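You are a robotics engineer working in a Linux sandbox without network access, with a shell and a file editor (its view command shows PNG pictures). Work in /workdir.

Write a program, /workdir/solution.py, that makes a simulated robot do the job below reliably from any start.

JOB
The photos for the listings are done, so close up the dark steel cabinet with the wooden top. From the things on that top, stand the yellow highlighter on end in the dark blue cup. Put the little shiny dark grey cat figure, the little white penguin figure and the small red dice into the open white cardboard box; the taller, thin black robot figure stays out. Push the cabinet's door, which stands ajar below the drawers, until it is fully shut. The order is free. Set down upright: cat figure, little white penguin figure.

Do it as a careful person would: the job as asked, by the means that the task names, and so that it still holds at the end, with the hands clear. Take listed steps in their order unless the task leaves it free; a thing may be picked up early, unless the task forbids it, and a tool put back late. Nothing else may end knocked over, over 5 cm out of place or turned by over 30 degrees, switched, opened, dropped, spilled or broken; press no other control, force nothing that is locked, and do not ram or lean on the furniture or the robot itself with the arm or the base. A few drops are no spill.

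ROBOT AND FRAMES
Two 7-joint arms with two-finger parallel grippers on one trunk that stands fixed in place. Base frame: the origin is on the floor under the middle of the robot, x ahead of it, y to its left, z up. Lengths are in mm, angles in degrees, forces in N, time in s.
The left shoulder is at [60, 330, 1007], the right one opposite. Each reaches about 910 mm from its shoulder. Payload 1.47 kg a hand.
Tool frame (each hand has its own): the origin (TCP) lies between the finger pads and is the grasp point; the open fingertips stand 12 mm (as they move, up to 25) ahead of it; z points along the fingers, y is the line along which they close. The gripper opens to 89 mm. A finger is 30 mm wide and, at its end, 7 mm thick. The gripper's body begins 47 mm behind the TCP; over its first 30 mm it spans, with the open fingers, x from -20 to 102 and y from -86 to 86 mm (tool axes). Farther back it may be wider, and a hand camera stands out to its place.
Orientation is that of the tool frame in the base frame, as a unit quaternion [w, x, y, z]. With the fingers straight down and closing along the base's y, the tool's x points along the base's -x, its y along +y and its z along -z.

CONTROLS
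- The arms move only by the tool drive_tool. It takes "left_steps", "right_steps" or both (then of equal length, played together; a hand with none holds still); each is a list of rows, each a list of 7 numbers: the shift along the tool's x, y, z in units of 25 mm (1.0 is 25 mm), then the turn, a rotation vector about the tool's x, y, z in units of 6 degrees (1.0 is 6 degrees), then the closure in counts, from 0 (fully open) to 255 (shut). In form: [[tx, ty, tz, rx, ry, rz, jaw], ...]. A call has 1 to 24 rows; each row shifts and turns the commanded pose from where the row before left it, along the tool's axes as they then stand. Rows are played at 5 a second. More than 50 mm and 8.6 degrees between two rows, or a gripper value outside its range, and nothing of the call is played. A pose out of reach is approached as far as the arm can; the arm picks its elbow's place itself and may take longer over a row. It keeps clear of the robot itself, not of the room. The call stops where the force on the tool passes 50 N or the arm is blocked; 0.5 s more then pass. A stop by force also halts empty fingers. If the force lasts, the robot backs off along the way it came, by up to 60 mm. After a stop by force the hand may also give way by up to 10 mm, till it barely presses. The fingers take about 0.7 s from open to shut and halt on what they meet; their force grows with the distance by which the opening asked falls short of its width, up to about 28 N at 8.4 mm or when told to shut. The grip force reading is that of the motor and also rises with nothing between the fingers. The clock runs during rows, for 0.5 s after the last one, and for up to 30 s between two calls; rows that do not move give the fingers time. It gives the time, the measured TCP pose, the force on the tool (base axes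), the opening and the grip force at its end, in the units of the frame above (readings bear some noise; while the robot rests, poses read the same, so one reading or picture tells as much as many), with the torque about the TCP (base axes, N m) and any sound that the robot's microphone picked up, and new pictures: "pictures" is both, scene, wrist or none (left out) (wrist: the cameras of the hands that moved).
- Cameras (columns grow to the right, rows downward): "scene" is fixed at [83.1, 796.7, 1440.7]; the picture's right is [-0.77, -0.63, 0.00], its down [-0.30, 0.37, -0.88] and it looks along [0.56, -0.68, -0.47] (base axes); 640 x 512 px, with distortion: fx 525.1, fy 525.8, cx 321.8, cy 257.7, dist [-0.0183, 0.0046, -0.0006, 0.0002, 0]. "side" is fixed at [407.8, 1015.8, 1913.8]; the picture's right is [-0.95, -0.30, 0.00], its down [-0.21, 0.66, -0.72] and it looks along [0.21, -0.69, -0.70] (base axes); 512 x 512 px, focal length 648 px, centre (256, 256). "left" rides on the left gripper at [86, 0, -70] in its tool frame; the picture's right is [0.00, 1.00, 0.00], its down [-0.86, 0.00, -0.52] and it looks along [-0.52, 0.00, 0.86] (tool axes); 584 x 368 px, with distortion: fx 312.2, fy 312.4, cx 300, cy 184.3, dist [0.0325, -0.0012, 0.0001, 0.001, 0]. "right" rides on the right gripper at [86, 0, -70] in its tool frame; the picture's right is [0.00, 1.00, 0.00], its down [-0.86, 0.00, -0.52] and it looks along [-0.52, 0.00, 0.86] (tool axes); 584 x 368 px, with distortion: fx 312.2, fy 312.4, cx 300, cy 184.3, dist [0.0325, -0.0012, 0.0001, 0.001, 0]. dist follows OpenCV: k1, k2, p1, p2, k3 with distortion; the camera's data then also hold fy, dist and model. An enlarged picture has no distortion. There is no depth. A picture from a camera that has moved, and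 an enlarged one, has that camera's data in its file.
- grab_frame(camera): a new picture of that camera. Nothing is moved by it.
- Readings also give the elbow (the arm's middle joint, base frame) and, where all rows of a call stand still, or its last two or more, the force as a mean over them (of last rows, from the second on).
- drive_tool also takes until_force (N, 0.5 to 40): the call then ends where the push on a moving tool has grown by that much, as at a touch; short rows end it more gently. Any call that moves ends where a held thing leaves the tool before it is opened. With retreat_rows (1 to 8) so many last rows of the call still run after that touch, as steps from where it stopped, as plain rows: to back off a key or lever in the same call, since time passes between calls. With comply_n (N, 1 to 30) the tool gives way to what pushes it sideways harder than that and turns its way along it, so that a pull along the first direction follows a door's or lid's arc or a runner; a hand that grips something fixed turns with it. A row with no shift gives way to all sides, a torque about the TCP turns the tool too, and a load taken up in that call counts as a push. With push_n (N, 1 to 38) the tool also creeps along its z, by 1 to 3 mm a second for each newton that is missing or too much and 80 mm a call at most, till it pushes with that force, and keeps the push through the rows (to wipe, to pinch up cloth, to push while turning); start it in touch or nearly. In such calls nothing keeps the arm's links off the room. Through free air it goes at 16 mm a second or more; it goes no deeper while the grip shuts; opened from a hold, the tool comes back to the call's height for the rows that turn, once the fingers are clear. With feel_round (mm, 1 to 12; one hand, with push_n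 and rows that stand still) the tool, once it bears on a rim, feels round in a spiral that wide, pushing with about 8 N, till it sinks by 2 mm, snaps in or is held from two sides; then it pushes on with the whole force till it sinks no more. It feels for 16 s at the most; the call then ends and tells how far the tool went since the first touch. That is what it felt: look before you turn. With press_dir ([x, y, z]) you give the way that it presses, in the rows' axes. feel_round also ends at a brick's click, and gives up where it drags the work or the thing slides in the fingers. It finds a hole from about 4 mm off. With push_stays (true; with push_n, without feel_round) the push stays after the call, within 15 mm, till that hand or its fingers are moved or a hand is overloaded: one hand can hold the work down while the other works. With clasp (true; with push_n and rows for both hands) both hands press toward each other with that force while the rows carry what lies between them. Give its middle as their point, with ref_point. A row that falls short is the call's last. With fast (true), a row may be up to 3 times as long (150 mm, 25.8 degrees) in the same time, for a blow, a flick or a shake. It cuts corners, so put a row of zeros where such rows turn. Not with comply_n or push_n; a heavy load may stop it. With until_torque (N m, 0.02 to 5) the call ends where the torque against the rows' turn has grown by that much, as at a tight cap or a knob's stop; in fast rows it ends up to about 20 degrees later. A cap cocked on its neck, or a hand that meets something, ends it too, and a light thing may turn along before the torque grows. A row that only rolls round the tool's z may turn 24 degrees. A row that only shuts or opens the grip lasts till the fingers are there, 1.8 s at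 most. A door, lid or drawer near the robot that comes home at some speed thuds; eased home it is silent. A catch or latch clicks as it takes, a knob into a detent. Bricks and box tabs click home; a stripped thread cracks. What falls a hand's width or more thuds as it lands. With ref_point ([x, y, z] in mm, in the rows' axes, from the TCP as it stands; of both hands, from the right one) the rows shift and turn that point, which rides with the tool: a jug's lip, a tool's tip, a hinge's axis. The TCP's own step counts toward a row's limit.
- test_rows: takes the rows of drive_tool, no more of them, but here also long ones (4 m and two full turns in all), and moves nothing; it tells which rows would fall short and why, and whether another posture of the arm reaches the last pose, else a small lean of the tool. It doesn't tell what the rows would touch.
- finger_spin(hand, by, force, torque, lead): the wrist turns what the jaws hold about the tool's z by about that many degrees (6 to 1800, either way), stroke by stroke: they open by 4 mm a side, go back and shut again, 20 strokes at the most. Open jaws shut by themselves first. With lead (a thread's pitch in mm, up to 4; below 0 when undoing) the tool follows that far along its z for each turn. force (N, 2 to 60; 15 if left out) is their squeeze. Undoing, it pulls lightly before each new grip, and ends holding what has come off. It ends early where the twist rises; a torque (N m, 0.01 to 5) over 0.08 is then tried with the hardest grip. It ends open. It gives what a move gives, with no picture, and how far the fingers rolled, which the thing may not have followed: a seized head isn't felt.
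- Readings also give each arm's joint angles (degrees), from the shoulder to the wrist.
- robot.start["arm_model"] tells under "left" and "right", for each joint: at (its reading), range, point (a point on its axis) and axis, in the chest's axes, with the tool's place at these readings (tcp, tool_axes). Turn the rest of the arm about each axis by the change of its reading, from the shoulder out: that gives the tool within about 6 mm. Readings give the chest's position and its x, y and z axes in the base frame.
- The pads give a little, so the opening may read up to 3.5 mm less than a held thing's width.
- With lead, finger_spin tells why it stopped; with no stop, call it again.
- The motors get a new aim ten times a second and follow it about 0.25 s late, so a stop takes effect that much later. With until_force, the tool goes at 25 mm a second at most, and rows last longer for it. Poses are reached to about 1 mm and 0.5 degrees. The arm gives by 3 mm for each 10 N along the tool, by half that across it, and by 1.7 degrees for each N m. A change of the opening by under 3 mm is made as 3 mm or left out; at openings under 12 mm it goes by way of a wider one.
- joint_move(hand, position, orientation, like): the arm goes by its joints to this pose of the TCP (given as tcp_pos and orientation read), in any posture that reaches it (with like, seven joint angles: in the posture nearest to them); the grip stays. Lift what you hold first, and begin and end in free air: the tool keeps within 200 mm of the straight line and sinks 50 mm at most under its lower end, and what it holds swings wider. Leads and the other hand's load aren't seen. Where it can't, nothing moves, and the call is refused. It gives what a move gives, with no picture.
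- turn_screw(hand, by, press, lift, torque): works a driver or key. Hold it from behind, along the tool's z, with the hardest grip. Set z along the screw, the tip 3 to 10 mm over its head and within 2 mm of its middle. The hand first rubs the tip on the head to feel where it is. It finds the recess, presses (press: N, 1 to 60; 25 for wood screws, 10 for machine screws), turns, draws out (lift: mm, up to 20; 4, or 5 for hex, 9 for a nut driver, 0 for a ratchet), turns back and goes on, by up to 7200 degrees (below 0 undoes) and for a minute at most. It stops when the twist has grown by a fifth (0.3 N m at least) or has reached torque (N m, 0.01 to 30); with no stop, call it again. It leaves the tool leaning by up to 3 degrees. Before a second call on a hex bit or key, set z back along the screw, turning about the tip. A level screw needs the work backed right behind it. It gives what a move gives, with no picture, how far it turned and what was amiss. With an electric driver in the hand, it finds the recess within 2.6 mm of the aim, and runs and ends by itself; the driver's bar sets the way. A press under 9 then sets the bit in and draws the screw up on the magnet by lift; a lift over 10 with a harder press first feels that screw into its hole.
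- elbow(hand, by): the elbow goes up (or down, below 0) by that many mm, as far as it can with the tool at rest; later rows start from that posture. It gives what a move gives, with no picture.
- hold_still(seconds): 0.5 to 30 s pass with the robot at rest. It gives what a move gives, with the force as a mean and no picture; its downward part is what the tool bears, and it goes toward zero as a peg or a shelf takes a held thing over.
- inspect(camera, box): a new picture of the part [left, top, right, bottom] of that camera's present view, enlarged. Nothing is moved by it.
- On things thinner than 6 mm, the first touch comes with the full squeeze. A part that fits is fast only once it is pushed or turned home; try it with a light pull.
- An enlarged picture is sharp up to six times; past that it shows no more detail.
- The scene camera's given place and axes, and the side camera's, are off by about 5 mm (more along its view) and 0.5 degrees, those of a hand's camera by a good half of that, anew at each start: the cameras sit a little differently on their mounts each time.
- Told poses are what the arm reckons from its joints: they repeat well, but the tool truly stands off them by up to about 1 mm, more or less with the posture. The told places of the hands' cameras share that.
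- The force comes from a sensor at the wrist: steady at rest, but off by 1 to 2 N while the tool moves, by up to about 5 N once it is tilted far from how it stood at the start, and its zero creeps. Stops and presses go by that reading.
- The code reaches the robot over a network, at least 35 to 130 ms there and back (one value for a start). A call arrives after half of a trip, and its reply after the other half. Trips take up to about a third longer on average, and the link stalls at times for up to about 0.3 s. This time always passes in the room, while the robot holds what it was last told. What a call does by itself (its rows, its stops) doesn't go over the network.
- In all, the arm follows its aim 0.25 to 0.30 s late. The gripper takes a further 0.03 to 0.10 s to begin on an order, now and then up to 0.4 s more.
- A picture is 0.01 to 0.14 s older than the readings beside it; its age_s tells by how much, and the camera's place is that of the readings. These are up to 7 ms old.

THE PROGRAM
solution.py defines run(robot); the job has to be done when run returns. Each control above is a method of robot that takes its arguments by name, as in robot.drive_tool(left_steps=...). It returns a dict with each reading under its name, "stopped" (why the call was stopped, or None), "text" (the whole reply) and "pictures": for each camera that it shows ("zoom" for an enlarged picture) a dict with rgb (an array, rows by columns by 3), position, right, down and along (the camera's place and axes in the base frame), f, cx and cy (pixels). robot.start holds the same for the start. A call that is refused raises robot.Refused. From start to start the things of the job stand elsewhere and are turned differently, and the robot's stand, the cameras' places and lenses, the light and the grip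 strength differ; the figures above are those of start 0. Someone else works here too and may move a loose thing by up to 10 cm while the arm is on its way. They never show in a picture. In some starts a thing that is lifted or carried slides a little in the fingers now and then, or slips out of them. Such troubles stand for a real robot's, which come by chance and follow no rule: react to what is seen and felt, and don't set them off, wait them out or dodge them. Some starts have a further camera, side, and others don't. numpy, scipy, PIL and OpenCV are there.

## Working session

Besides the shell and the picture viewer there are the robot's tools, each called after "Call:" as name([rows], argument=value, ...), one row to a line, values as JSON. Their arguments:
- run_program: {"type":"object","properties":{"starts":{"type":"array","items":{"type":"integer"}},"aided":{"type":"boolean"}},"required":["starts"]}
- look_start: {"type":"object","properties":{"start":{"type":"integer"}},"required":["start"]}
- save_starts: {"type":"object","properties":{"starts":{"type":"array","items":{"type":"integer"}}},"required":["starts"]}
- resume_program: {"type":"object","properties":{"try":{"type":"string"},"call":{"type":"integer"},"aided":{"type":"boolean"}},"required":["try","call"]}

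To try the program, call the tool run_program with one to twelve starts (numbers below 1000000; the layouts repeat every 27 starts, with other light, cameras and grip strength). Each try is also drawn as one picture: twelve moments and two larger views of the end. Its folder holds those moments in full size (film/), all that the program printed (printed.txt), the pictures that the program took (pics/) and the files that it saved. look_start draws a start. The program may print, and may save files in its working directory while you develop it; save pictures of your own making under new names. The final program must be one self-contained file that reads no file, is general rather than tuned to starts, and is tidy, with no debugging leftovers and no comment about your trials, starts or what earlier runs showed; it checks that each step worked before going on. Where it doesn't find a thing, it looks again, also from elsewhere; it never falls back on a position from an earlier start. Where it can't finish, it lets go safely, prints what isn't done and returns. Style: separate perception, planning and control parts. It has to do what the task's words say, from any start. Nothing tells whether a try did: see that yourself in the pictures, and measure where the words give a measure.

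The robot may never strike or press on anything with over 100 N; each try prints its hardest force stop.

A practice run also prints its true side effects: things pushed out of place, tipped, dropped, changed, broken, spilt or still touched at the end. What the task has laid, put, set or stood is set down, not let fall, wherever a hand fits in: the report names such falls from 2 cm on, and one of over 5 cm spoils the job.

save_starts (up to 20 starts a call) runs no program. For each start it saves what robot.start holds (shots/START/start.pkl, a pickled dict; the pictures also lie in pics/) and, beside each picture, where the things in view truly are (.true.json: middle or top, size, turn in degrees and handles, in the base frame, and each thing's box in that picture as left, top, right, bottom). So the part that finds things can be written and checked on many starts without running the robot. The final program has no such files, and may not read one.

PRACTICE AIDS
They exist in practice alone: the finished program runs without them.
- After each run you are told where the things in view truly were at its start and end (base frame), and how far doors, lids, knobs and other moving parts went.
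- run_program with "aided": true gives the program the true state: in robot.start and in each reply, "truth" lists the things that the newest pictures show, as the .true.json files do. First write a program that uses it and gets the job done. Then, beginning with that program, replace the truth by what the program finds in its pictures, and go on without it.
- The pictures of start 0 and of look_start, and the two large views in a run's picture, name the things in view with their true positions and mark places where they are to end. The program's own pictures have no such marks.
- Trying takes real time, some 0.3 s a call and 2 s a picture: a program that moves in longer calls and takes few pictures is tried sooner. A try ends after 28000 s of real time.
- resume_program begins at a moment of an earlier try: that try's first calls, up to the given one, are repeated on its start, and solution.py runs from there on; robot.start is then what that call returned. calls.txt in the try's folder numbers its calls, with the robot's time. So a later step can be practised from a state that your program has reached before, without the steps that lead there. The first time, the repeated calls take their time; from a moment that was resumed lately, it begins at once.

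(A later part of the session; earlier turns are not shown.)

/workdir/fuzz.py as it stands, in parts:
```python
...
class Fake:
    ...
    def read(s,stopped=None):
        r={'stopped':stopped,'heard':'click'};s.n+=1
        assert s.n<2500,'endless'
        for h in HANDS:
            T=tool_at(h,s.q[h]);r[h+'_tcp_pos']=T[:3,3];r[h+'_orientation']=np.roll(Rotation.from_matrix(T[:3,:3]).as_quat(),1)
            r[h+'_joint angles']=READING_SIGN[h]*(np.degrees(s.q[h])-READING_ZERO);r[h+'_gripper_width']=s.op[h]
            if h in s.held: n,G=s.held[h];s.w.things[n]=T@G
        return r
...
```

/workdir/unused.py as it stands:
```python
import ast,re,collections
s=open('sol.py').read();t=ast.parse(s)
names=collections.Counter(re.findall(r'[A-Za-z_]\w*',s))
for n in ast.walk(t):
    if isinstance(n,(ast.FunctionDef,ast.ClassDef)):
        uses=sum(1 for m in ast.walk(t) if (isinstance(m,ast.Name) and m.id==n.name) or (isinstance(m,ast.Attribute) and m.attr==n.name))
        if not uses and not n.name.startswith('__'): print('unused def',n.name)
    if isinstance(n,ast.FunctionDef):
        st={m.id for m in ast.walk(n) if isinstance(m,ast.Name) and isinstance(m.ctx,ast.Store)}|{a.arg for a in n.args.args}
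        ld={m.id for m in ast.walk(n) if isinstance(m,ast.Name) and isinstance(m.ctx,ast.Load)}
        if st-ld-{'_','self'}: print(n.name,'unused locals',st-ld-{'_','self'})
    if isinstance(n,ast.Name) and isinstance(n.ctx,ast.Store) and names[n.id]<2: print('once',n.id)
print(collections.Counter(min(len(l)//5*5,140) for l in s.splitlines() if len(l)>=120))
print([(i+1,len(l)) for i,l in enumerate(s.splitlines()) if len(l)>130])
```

```bash
cd /workdir && python3 unused.py; diff -r src src_v4
```

```text
unused def run
Counter({120: 9})
[]
diff -r src/10_models.py src_v4/10_models.py
9c9
< from itertools import cycle, islice, product
---
> from itertools import islice, product
diff -r src/24_views.py src_v4/24_views.py
86,92d85
<     def shows(self, points, within):
<         """Whether each of the points falls on a pixel of the mask."""
<         local = (points - self.position) @ self.axes.T
<         pixels = local[:, :2] / np.maximum(local[:, 2:], 1) * self.focus + self.centre
<         columns, rows = np.clip(pixels + 1, 0, self.size + 1).astype(int).T
<         return np.pad(within, 1)[rows, columns]
< 
diff -r src/26_finding.py src_v4/26_finding.py
132,140d131
< def blind_spots(spots, views, world):
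<     """Those of the spots on the top where none of the views would show a small figure well."""
<     for view in views:
<         ground = morph(open_ground(view, world, None, False).astype(np.uint8), cv2.MORPH_ERODE, 16 * view.scale) > 0
<         shown = view.shows(spots + 5 * UP, ground) & view.shows(spots + 25 * UP, ground)
<         spots = spots[~shown | (norm(spots - view.position) > 560)]
<     return spots
< 
< 
diff -r src/28_eyes.py src_v4/28_eyes.py
81,82c81
<     before = search.judge(believed)
<     if before.shown < 0.25:
---
>     if search.judge(believed).shown < 0.25:
85,86d83
<     if name in FIGURES and before.match > max(0.9, fit.match - 0.02) and displacement(name, believed, fit.pose) > 5:
<         return believed  # nothing speaks against it; the fit has strayed into shade or sheen
diff -r src/34_grasps.py src_v4/34_grasps.py
190,197d189
< def top_spots(world, inward, leftward, without=()):
<     """A grid of spots on the top, and the room around each; none has any in the box or the cup."""
<     x, y = grid(inward, leftward)
<     spots = apply(world.cabinet, np.c_[x, y, np.full(len(x), TOP)])
<     room = least_gap(Space(world, HANDS[0], without).obstacles, (spots + 20 * UP).T[..., None], np.zeros(1))
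<     return spots, room * ~(world.is_within(BOX, spots) | world.is_within(CUP, spots))
< 
< 
200c192,194
<     spots, room = top_spots(world, np.arange(90, 280, 20), np.arange(-200, 320, 20), without=(name,))
---
>     x, y = grid(np.arange(90, 280, 20), np.arange(-200, 320, 20))
>     spots = apply(world.cabinet, np.c_[x, y, np.full(len(x), TOP + 20)])
>     room = least_gap(Space(world, HANDS[0], without=(name,)).obstacles, spots.T[..., None], np.zeros(1))
203,204c197,198
<     score -= 0.8 * np.maximum(150 - apply(np.linalg.inv(world.cabinet), spots)[:, 0], 0)
<     score[room < SHAPES[name].length / 2 + 25] = -np.inf
---
>     score -= 0.8 * np.maximum(150 - x, 0)
>     score[(room < SHAPES[name].length / 2 + 25) | world.is_within(BOX, spots)] = -np.inf
diff -r src/36_door.py src_v4/36_door.py
144,148c144,145
< def survey_stages(world, views, thorough, aside):
<     """Sets of looks at the top, each a spot and how to look at it, as `viewpoints` has it.
< 
<     They go from afar to closely, then to what the views have not shown so far, and around what can hide things.
<     """
---
> def survey_stages(world, thorough):
>     """Sets of looks (spot, distance, slant) at the top: from afar, closely, and around what can hide things."""
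150c147
<     close = [(apply(world.cabinet, (*xy, TOP)), 320, 25, aside)
---
>     close = [(apply(world.cabinet, (*xy, TOP)), 320, 25)
153,155d149
<     spots, room = top_spots(world, np.arange(25, 380, 30), np.arange(-275, 460, 30))
<     unseen = blind_spots(spots[room > 32], views, world)
<     yield [(spot, 260, 20, -aside, 9) for spot in islice(cluster_centres(unseen, 80), 6)]
162,171c156
< def cluster_centres(spots, radius):
<     """Middles of the crowds among the spots, the densest first."""
<     while len(spots):
<         near = norm(spots[:, None] - spots) < radius
<         crowd = near[near.sum(1).argmax()]
<         yield spots[crowd].mean(0)
<         spots = spots[~crowd]
< 
< 
< def viewpoints(space, target, distance, slant, aside, raised):
---
> def viewpoints(space, target, distance, slant, aside=0.0, raised=0.0):
diff -r src/50_job.py src_v4/50_job.py
20d19
<         self.asides = cycle((0, 40, -40))  # so that a survey does not repeat the looks of the one before
46c45
<     def look(self, hand, target, distance, slant, aside=0.0, raised=0.0):
---
>     def look(self, hand, target, distance, slant, **aim):
48,49c47
<         space = Space(self.world.with_idle_arm_parked(hand), hand)
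<         postures = viewpoints(space, target, distance, slant, aside, raised)
---
>         postures = viewpoints(Space(self.world.with_idle_arm_parked(hand), hand), target, distance, slant, **aim)
75c73
<         for looks in filter(None, survey_stages(world, views, thorough, next(self.asides))):
---
>         for looks in survey_stages(world, thorough):
```

```bash
cd /workdir && python3 build.py && cp solution.py final_c.py && rm -rf src_v5 && cp -r src src_v5 && wc -l solution.py && python3 -c "import ast;ast.parse(open('solution.py').read());print('ok')" && sed -n 30,130p src/50_job.py
```

```text
2228 solution.py
ok
                rig.run_through(hand, path)
                return index
        raise Setback(f"the {hand} arm finds no free way")

    def park(self, hand):
        if np.abs(self.rig.postures[hand] - PARKED[hand]).max() > 0.1:
            self.go(hand, [PARKED[hand]])

    def travel(self, hand, postures):
        """Like go, with the other arm out of the way and empty jaws shut."""
        self.park(other_hand(hand))
        self.rig.set_opening(hand, 0)
        return self.go(hand, postures)

    # ---- Looking.

    def look(self, hand, target, distance, slant, aside=0.0, raised=0.0):
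        """Views of the target: one from the hand's camera, or none if the arm cannot get it there."""
        space = Space(self.world.with_idle_arm_parked(hand), hand)
        postures = viewpoints(space, target, distance, slant, aside, raised)
        if not len(postures):
            return []
        self.travel(hand, postures)
        return [self.eyes.view(hand)]

    def find_furniture(self):
        """Find the cabinet in the start's pictures, or else in more that are taken with the hands turned."""
        views = [self.eyes.view(*item) for item in self.rig.robot.start["pictures"].items()]
        for swing in (25, -50, 25):
            self.world = world_from(views, self.rig.postures)
            if self.world:
                return
            for hand in HANDS:
                self.rig.reach(hand, [self.rig.pose(hand) @ turn("z", swing)])
            views = [self.eyes.view(camera) for camera in self.rig.cameras]
        raise Setback("the cabinet is nowhere to be seen")

    def scout(self):
        """The hand that is nearer to the middle of the top."""
        centre = apply(self.world.cabinet, SURFACE.mean(0))
        return min(HANDS, key=lambda hand: norm(SHOULDER[hand] - centre))

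    def survey(self, thorough):
        """Look over the top and into the box and the cup, ever more closely, till nothing is missing."""
        world, hand, views = self.world, self.scout(), []
        for looks in filter(None, survey_stages(world, views, thorough, next(self.asides))):
            for look in looks:
                views += self.look(hand, *look)
            world.cabinet = find_cabinet(views, world.cabinet).pose
            world.things = things_on_top(views, world)
            if BOX in world.things and set(world.missing()) & set(GOALS):
                self.look_into_box(hand)
            if CUP in world.things and PEN in world.missing():
                self.look_into_cup(hand)
            if not world.missing():
                return

    def examine(self, name):
        """Look at a figure closely, from two sides."""
        views, spot = [], middle(name, self.world.things[name])
        for slant, aside in ((12, -50), (35, 50)):
            views += self.look(self.scout(), spot, 200, slant, aside=aside, raised=9)
        pose = examined(name, views, self.world)
        if pose is None:
            raise Setback(f"the {name} is not where it was")
        self.world.things[name] = pose

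    def look_into_box(self, hand):
        views, centre = [], self.world.things[BOX][:3, 3]
        for aside in (-50, 50):
            views += self.look(hand, centre, 250, 22, aside=aside, raised=9)
        check_box(views, self.world)

    def look_into_cup(self, hand):
        world, cup = self.world, self.world.things[CUP]
        world.forget(PEN)
        for slant, aside in ((5, 0), (28, 60), (28, -60), (20, 0)):
            for view in self.look(hand, cup[:3, 3] + CUP_HEIGHT * UP, 190, slant, aside=aside, raised=9):
                if shows_pen_in_cup(view, world):
                    world.things[PEN] = cup @ shift(z=CUP_FLOOR)
                    return

    def find_container(self, hand, container):
        """Look for the cup or the box, with a thing in the hand, after it has been moved."""
        world, views = self.world, self.eyes.fixed_views()
        for distance in (260, 380):
            views += self.look(hand, world.things[container][:3, 3], distance, 30, raised=9)
            others = world.with_things({name: pose for name, pose in world.things.items()
                                        if name not in world.contents(container)})
            for fit in sightings(container, views, others)[:1]:
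                world.things = {**others.things, container: fit.pose}
                if container == BOX and set(world.missing()) & set(GOALS):
                    self.look_into_box(hand)
                    world.things.setdefault(BOX, fit.pose)
                return

    # ---- Picking and placing.

    def check_grip(self, move):
        if not self.rig.holds_something(move.hand):
            raise Setback(f"the {move.name} is not in the hand")
```

Call:
run_program(starts=[401,412,413,414,415,416])

```text
start 401: the program ran to its end; ended at 621 s after 437 calls; force stops 0; side effects: none; picture: runs/039_start401/film.png
truly, at the start (base frame, mm): highlighter middle [463.0, 502.0, 937.0], turned 39.0 degrees; pen cup top [173.0, 663.0, 934.0], turned -120.0 degrees; little cat figure middle [450.0, 562.0, 955.0], turned -36.0 degrees; open white box top [318.0, 755.0, 933.0], turned -92.0 degrees; little penguin figure middle [384.0, 452.0, 950.0], turned -106.0 degrees; dice middle [353.0, 536.0, 939.0], turned 171.0 degrees; second cabinet door middle [392.0, 222.0, 382.0], turned to 25.0 degrees (shut 0.0, open 110.0); light tent button middle [483.0, 221.0, 1130.0], slid to -0.0 (shut 0.0, open 2.0); brush cup middle [173.0, 663.0, 985.0], turned -120.0 degrees; open box middle [318.0, 755.0, 960.0], turned -92.0 degrees; turntable button middle [654.0, 138.0, 988.0], slid to -0.0 (shut 0.0, open 2.0)
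truly, at the end (base frame, mm): highlighter middle [188.0, 655.0, 982.0], turned -167.0 degrees; little cat figure middle [337.0, 705.0, 958.0], turned -88.0 degrees; open white box top [317.0, 757.0, 933.0], turned -92.0 degrees; little penguin figure middle [287.0, 746.0, 953.0], turned 76.0 degrees; dice middle [319.0, 787.0, 942.0], turned -135.0 degrees; second cabinet door middle [506.0, 299.0, 382.0], turned to -0.0 degrees (shut 0.0, open 110.0); brush cup middle [173.0, 663.0, 985.0], turned -120.0 degrees; open box middle [317.0, 757.0, 960.0], turned -92.0 degrees
truly, parts that move: second cabinet door turns from 0 (shut) to 110 (open) degrees: 25 at the start, -0 to 25 on the way, -0 at the end; light tent button slides from 0 (shut) to 2 (open) mm: -0 at the start, -0 to -0 on the way, -0 at the end; turntable button slides from 0 (shut) to 2 (open) mm: -0 at the start, -0 to -0 on the way, -0 at the end; third cabinet shallow drawer slides from 0 (shut) to 320 (open) mm: 0 at the start, 0 to 0 on the way, 0 at the end; second cabinet shallow drawer slides from 0 (shut) to 320 (open) mm: 0 at the start, 0 to 0 on the way, 0 at the end; third cabinet tool drawer slides from 0 (shut) to 320 (open) mm: 0 at the start, 0 to 0 on the way, 0 at the end; third cabinet lowest drawer slides from 0 (shut) to 320 (open) mm: 0 at the start, 0 to 0 on the way, 0 at the end; second cabinet tool drawer slides from 0 (shut) to 320 (open) mm: 0 at the start, 0 to 0 on the way, 0 at the end
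Looking again, since the penguin figure is not in the hand
All done.

start 412: the program ran to its end; ended at 314 s after 219 calls; force stops 0; side effects: none; picture: runs/039_start412/film.png
truly, at the start (base frame, mm): highlighter middle [647.0, -155.0, 937.0], turned 1.0 degrees; pen cup top [665.0, 218.0, 934.0], turned -76.0 degrees; little cat figure middle [702.0, -5.0, 955.0], turned -137.0 degrees; open white box top [902.0, 187.0, 933.0], turned 115.0 degrees; little penguin figure middle [769.0, -167.0, 950.0], turned -99.0 degrees; dice middle [766.0, 174.0, 939.0], turned -56.0 degrees; second cabinet door middle [434.0, -221.0, 382.0], turned to 25.0 degrees (shut 0.0, open 110.0); light tent button middle [497.0, -285.0, 1130.0], slid to -0.0 (shut 0.0, open 2.0); brush cup middle [665.0, 218.0, 985.0], turned -76.0 degrees; turntable button middle [560.0, -465.0, 988.0], slid to -0.0 (shut 0.0, open 2.0)
truly, at the end (base frame, mm): highlighter middle [675.0, 229.0, 983.0], turned -134.0 degrees; little cat figure middle [866.0, 219.0, 958.0], turned -64.0 degrees; open white box top [902.0, 187.0, 933.0], turned 115.0 degrees; little penguin figure middle [907.0, 225.0, 953.0], turned -82.0 degrees; dice middle [911.0, 181.0, 942.0], turned -100.0 degrees; second cabinet door middle [569.0, -247.0, 382.0], turned to -0.0 degrees (shut 0.0, open 110.0); light tent button middle [497.0, -285.0, 1130.0], slid to -0.0 (shut 0.0, open 2.0)
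truly, parts that move: second cabinet door turns from 0 (shut) to 110 (open) degrees: 25 at the start, -0 to 25 on the way, -0 at the end; light tent button slides from 0 (shut) to 2 (open) mm: -0 at the start, -0 to -0 on the way, -0 at the end; turntable button slides from 0 (shut) to 2 (open) mm: -0 at the start, -0 to -0 on the way, -0 at the end; turntable plate turns from 0 (shut) to 360 (open) degrees: -0 at the start, -0 to -0 on the way, -0 at the end; third cabinet shallow drawer slides from 0 (shut) to 320 (open) mm: 0 at the start, 0 to 0 on the way, 0 at the end; second cabinet shallow drawer slides from 0 (shut) to 320 (open) mm: 0 at the start, 0 to 0 on the way, 0 at the end; second cabinet tool drawer slides from 0 (shut) to 320 (open) mm: 0 at the start, 0 to 0 on the way, 0 at the end; second cabinet lowest drawer slides from 0 (shut) to 320 (open) mm: 0 at the start, 0 to 0 on the way, 0 at the end
All done.

start 413: the program ran to its end; ended at 381 s after 260 calls; force stops 0; side effects: none; picture: runs/039_start413/film.png
truly, at the start (base frame, mm): highlighter middle [552.0, -250.0, 937.0], turned -49.0 degrees; pen cup top [636.0, 187.0, 934.0], turned 128.0 degrees; little cat figure middle [656.0, -150.0, 955.0], turned -174.0 degrees; open white box top [849.0, 5.0, 933.0], turned 146.0 degrees; little penguin figure middle [651.0, -322.0, 950.0], turned 151.0 degrees; dice middle [535.0, 81.0, 939.0], turned 104.0 degrees; second cabinet door middle [384.0, -371.0, 382.0], turned to 25.0 degrees (shut 0.0, open 110.0); light tent button middle [447.0, -435.0, 1130.0], slid to -0.0 (shut 0.0, open 2.0); brush cup middle [636.0, 187.0, 985.0], turned 128.0 degrees
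truly, at the end (base frame, mm): highlighter middle [647.0, 192.0, 981.0], turned -127.0 degrees; pen cup top [636.0, 187.0, 934.0], turned 128.0 degrees; little cat figure middle [803.0, 8.0, 958.0], turned -171.0 degrees; open white box top [849.0, 5.0, 933.0], turned 146.0 degrees; little penguin figure middle [854.0, 2.0, 953.0], turned -147.0 degrees; dice middle [834.0, 38.0, 942.0], turned 83.0 degrees; second cabinet door middle [519.0, -396.0, 382.0], turned to -0.0 degrees (shut 0.0, open 110.0)
truly, parts that move: second cabinet door turns from 0 (shut) to 110 (open) degrees: 25 at the start, -0 to 25 on the way, -0 at the end; light tent button slides from 0 (shut) to 2 (open) mm: -0 at the start, -0 to -0 on the way, -0 at the end; turntable button slides from 0 (shut) to 2 (open) mm: -0 at the start, -0 to -0 on the way, -0 at the end; turntable plate turns from 0 (shut) to 360 (open) degrees: -0 at the start, -0 to -0 on the way, -0 at the end; third cabinet shallow drawer slides from 0 (shut) to 320 (open) mm: 0 at the start, 0 to 0 on the way, 0 at the end; second cabinet shallow drawer slides from 0 (shut) to 320 (open) mm: 0 at the start, 0 to 0 on the way, 0 at the end; second cabinet tool drawer slides from 0 (shut) to 320 (open) mm: 0 at the start, 0 to 0 on the way, 0 at the end; second cabinet lowest drawer slides from 0 (shut) to 320 (open) mm: 0 at the start, 0 to 0 on the way, 0 at the end
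All done.

start 414: the program ran to its end; ended at 428 s after 311 calls; force stops 0; side effects: none; picture: runs/039_start414/film.png
truly, at the start (base frame, mm): highlighter middle [467.0, 491.0, 937.0], turned -152.0 degrees; pen cup top [333.0, 798.0, 934.0], turned 125.0 degrees; little cat figure middle [593.0, 507.0, 955.0], turned -6.0 degrees; open white box top [418.0, 644.0, 933.0], turned -160.0 degrees; little penguin figure middle [275.0, 547.0, 950.0], turned 66.0 degrees; dice middle [315.0, 705.0, 939.0], turned -19.0 degrees; second cabinet door middle [392.0, 222.0, 382.0], turned to 25.0 degrees (shut 0.0, open 110.0); turntable button middle [654.0, 138.0, 988.0], slid to -0.0 (shut 0.0, open 2.0)
truly, at the end (base frame, mm): highlighter middle [346.0, 799.0, 983.0], turned 1.0 degrees; pen cup top [333.0, 798.0, 934.0], turned 125.0 degrees; little cat figure middle [414.0, 662.0, 958.0], turned -67.0 degrees; open white box top [418.0, 644.0, 933.0], turned -160.0 degrees; little penguin figure middle [380.0, 628.0, 953.0], turned 118.0 degrees; dice middle [449.0, 644.0, 942.0], turned 176.0 degrees; second cabinet door middle [506.0, 299.0, 382.0], turned to -0.0 degrees (shut 0.0, open 110.0); open box middle [418.0, 644.0, 960.0], turned -160.0 degrees; brush cup middle [333.0, 798.0, 985.0], turned 125.0 degrees
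truly, parts that move: second cabinet door turns from 0 (shut) to 110 (open) degrees: 25 at the start, 0 to 25 on the way, -0 at the end; turntable button slides from 0 (shut) to 2 (open) mm: -0 at the start, -0 to -0 on the way, -0 at the end; third cabinet shallow drawer slides from 0 (shut) to 320 (open) mm: 0 at the start, 0 to 0 on the way, 0 at the end; second cabinet shallow drawer slides from 0 (shut) to 320 (open) mm: 0 at the start, 0 to 0 on the way, 0 at the end; turntable plate turns from 0 (shut) to 360 (open) degrees: -0 at the start, -0 to -0 on the way, -0 at the end; second cabinet tool drawer slides from 0 (shut) to 320 (open) mm: 0 at the start, 0 to 0 on the way, 0 at the end; second cabinet lowest drawer slides from 0 (shut) to 320 (open) mm: 0 at the start, 0 to 0 on the way, 0 at the end; third cabinet tool drawer slides from 0 (shut) to 320 (open) mm: 0 at the start, 0 to 0 on the way, 0 at the end
Looking again, since the highlighter is not where it was
All done.

start 415: the program ran to its end; ended at 413 s after 283 calls; force stops 0; side effects: none; picture: runs/039_start415/film.png
truly, at the start (base frame, mm): highlighter middle [581.0, -76.0, 937.0], turned 72.0 degrees; pen cup top [604.0, 71.0, 934.0], turned 88.0 degrees; little cat figure middle [724.0, -49.0, 955.0], turned -137.0 degrees; open white box top [840.0, 72.0, 933.0], turned -28.0 degrees; little penguin figure middle [756.0, -280.0, 950.0], turned -35.0 degrees; dice middle [678.0, 116.0, 939.0], turned 166.0 degrees; second cabinet door middle [434.0, -321.0, 382.0], turned to 25.0 degrees (shut 0.0, open 110.0); brush cup middle [604.0, 71.0, 985.0], turned 88.0 degrees
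truly, at the end (base frame, mm): highlighter middle [605.0, 84.0, 983.0], turned -96.0 degrees; pen cup top [604.0, 71.0, 934.0], turned 88.0 degrees; little cat figure middle [836.0, 56.0, 958.0], turned -163.0 degrees; open white box top [840.0, 72.0, 933.0], turned -28.0 degrees; little penguin figure middle [797.0, 76.0, 953.0], turned 71.0 degrees; dice middle [831.0, 99.0, 942.0], turned -83.0 degrees; second cabinet door middle [569.0, -347.0, 382.0], turned to -0.0 degrees (shut 0.0, open 110.0)
truly, parts that move: second cabinet door turns from 0 (shut) to 110 (open) degrees: 25 at the start, -0 to 25 on the way, -0 at the end; turntable button slides from 0 (shut) to 2 (open) mm: -0 at the start, -0 to -0 on the way, -0 at the end; third cabinet shallow drawer slides from 0 (shut) to 320 (open) mm: 0 at the start, 0 to 0 on the way, 0 at the end; turntable plate turns from 0 (shut) to 360 (open) degrees: -0 at the start, -0 to -0 on the way, -0 at the end; second cabinet shallow drawer slides from 0 (shut) to 320 (open) mm: 0 at the start, 0 to 0 on the way, 0 at the end; second cabinet tool drawer slides from 0 (shut) to 320 (open) mm: 0 at the start, 0 to 0 on the way, 0 at the end; second cabinet lowest drawer slides from 0 (shut) to 320 (open) mm: 0 at the start, 0 to 0 on the way, 0 at the end; third cabinet tool drawer slides from 0 (shut) to 320 (open) mm: 0 at the start, 0 to 0 on the way, 0 at the end
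All done.

start 416: the program ran to its end; ended at 400 s after 257 calls; force stops 0; side effects: none; picture: runs/039_start416/film.png
truly, at the start (base frame, mm): highlighter middle [627.0, -97.0, 937.0], turned 11.0 degrees; pen cup top [621.0, 100.0, 934.0], turned 74.0 degrees; little cat figure middle [630.0, -291.0, 955.0], turned 180.0 degrees; open white box top [815.0, 116.0, 933.0], turned 22.0 degrees; little penguin figure middle [723.0, -178.0, 950.0], turned -141.0 degrees; dice middle [827.0, -118.0, 939.0], turned -5.0 degrees; second cabinet door middle [434.0, -321.0, 382.0], turned to 25.0 degrees (shut 0.0, open 110.0); light tent button middle [497.0, -385.0, 1130.0], slid to -0.0 (shut 0.0, open 2.0); brush cup middle [621.0, 100.0, 985.0], turned 74.0 degrees
truly, at the end (base frame, mm): highlighter middle [633.0, 105.0, 981.0], turned -158.0 degrees; little cat figure middle [846.0, 142.0, 958.0], turned -95.0 degrees; open white box top [815.0, 116.0, 933.0], turned 22.0 degrees; little penguin figure middle [826.0, 107.0, 953.0], turned -145.0 degrees; dice middle [787.0, 104.0, 942.0], turned 23.0 degrees; second cabinet door middle [569.0, -346.0, 382.0], turned to -0.0 degrees (shut 0.0, open 110.0); light tent button middle [497.0, -385.0, 1130.0], slid to -0.0 (shut 0.0, open 2.0)
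truly, parts that move: second cabinet door turns from 0 (shut) to 110 (open) degrees: 25 at the start, -0 to 25 on the way, -0 at the end; light tent button slides from 0 (shut) to 2 (open) mm: -0 at the start, -0 to -0 on the way, -0 at the end; turntable button slides from 0 (shut) to 2 (open) mm: -0 at the start, -0 to -0 on the way, -0 at the end; third cabinet shallow drawer slides from 0 (shut) to 320 (open) mm: 0 at the start, 0 to 0 on the way, 0 at the end; second cabinet shallow drawer slides from 0 (shut) to 320 (open) mm: 0 at the start, 0 to 0 on the way, 0 at the end; second cabinet tool drawer slides from 0 (shut) to 320 (open) mm: 0 at the start, 0 to 0 on the way, 0 at the end; second cabinet lowest drawer slides from 0 (shut) to 320 (open) mm: 0 at the start, 0 to 0 on the way, 0 at the end; third cabinet tool drawer slides from 0 (shut) to 320 (open) mm: 0 at the start, 0 to 0 on the way, 0 at the end
All done.
```

```bash
cd /workdir && cat lg.py | head -40; ls runs/039_start412 runs/039_start412/film
```

```text
import pickle,glob,numpy as np,dev
from sol import *
np.set_printoptions(precision=1,suppress=True,linewidth=170)
TN = {'little cat figure': CAT, 'little penguin figure': PENGUIN, 'dice': DICE, 'highlighter': PEN, 'pen cup': CUP, 'brush cup': CUP, 'open white box': BOX, 'open box': BOX}
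def log(n,s=''): return pickle.load(open(glob.glob(f'/workdir/runs/{int(n):03d}_start{s}'+('*' if s=='' else ''))[0]+'/log.pkl','rb'))
def tool(r,h):
    T=shift(*r[h+'_tcp_pos']);T[:3,:3]=Rotation.from_quat(np.roll(r[h+'_orientation'],-1)).as_matrix();return T
def tr(r): return {TN[t['name']]:t for t in r.get('truth') or () if t['name'] in TN}
def cen(t): return np.array(t.get('centre',t.get('top')),float)
def mk(e):
    v=View(e['picture']);v.position=e['position'].copy();v.hide(e['body']);return v
def wd(e):
    w=World(e['cabinet'],{});w.things=dict(e['things']);return w
def post(r,h): return READING_ZERO+READING_SIGN[h]*np.array(r[h+'_joint angles'])
def trace(L,a,b,name,h='left'):
    for i in range(a,b):
        e=L['log'][i];r=e['reply'];T=tool(r,h);t=tr(r).get(name)
        print(i+1,e['control'][:5],len(e['args'].get(h+'_steps',[])),f"t{r['clock']:.1f} z{T[2,3]-TOP:.0f} w{r[h+'_gripper_width']} g{r[h+'_grip_force']}",np.array(r[h+'_wrist_force']),
              t and f"{apply(np.linalg.inv(T),cen(t))} z{cen(t)[2]-TOP:.0f} tilt{t.get('tilt')} yaw{t['yaw']:.0f}",(r.get('stopped') or '')[:50])
def crop(v,c,rad,size=250,img=None):
    u=v.project(np.array([c],float))[0];w=v.focus[0]*rad/norm(c-v.position)
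    M=np.array([[size/2/w,0,size/2-u[0]*size/2/w],[0,size/2/w,size/2-u[1]*size/2/w]])
    return cv2.warpAffine(np.clip(v.rgb if img is None else img,0,255).astype(np.uint8),M,(size,size),flags=cv2.INTER_CUBIC)
def grey(ev): return np.dstack([(ev+1)*127]*3)
def ortho(v,c,zaxis,xaxis,S=7,W=44,H=50):
    a,b=np.meshgrid((np.arange(W*S)-W*S/2)/S,(H*S/2-np.arange(H*S))/S)
    P=c+a[...,None]*xaxis+b[...,None]*zaxis
    px=v.project(P.reshape(-1,3)).reshape(H*S,W*S,2).astype(np.float32)
    im=cv2.remap(v.rgb,px,None,cv2.INTER_CUBIC);im=(255*(np.clip(im,0,255)/np.percentile(im,99.5)).clip(0,1)**0.7).astype(np.uint8)
    for k in range(-30,31,5):
        cv2.line(im,(0,int(H*S/2-k*S)),(12 if k%10==0 else 6,int(H*S/2-k*S)),(255,0,0));cv2.line(im,(int(W*S/2+k*S),0),(int(W*S/2+k*S),12 if k%10==0 else 6),(255,0,0))
    return im
runs/039_start412:
calls.txt
film
film.png
pics
printed.txt
solution.py

runs/039_start412/film:
00_0s.png
01_16s.png
02_38s.png
03_55s.png
04_83s.png
05_100s.png
06_125s.png
07_149s.png
08_184s.png
09_217s.png
10_273s.png
11_314s.png
```

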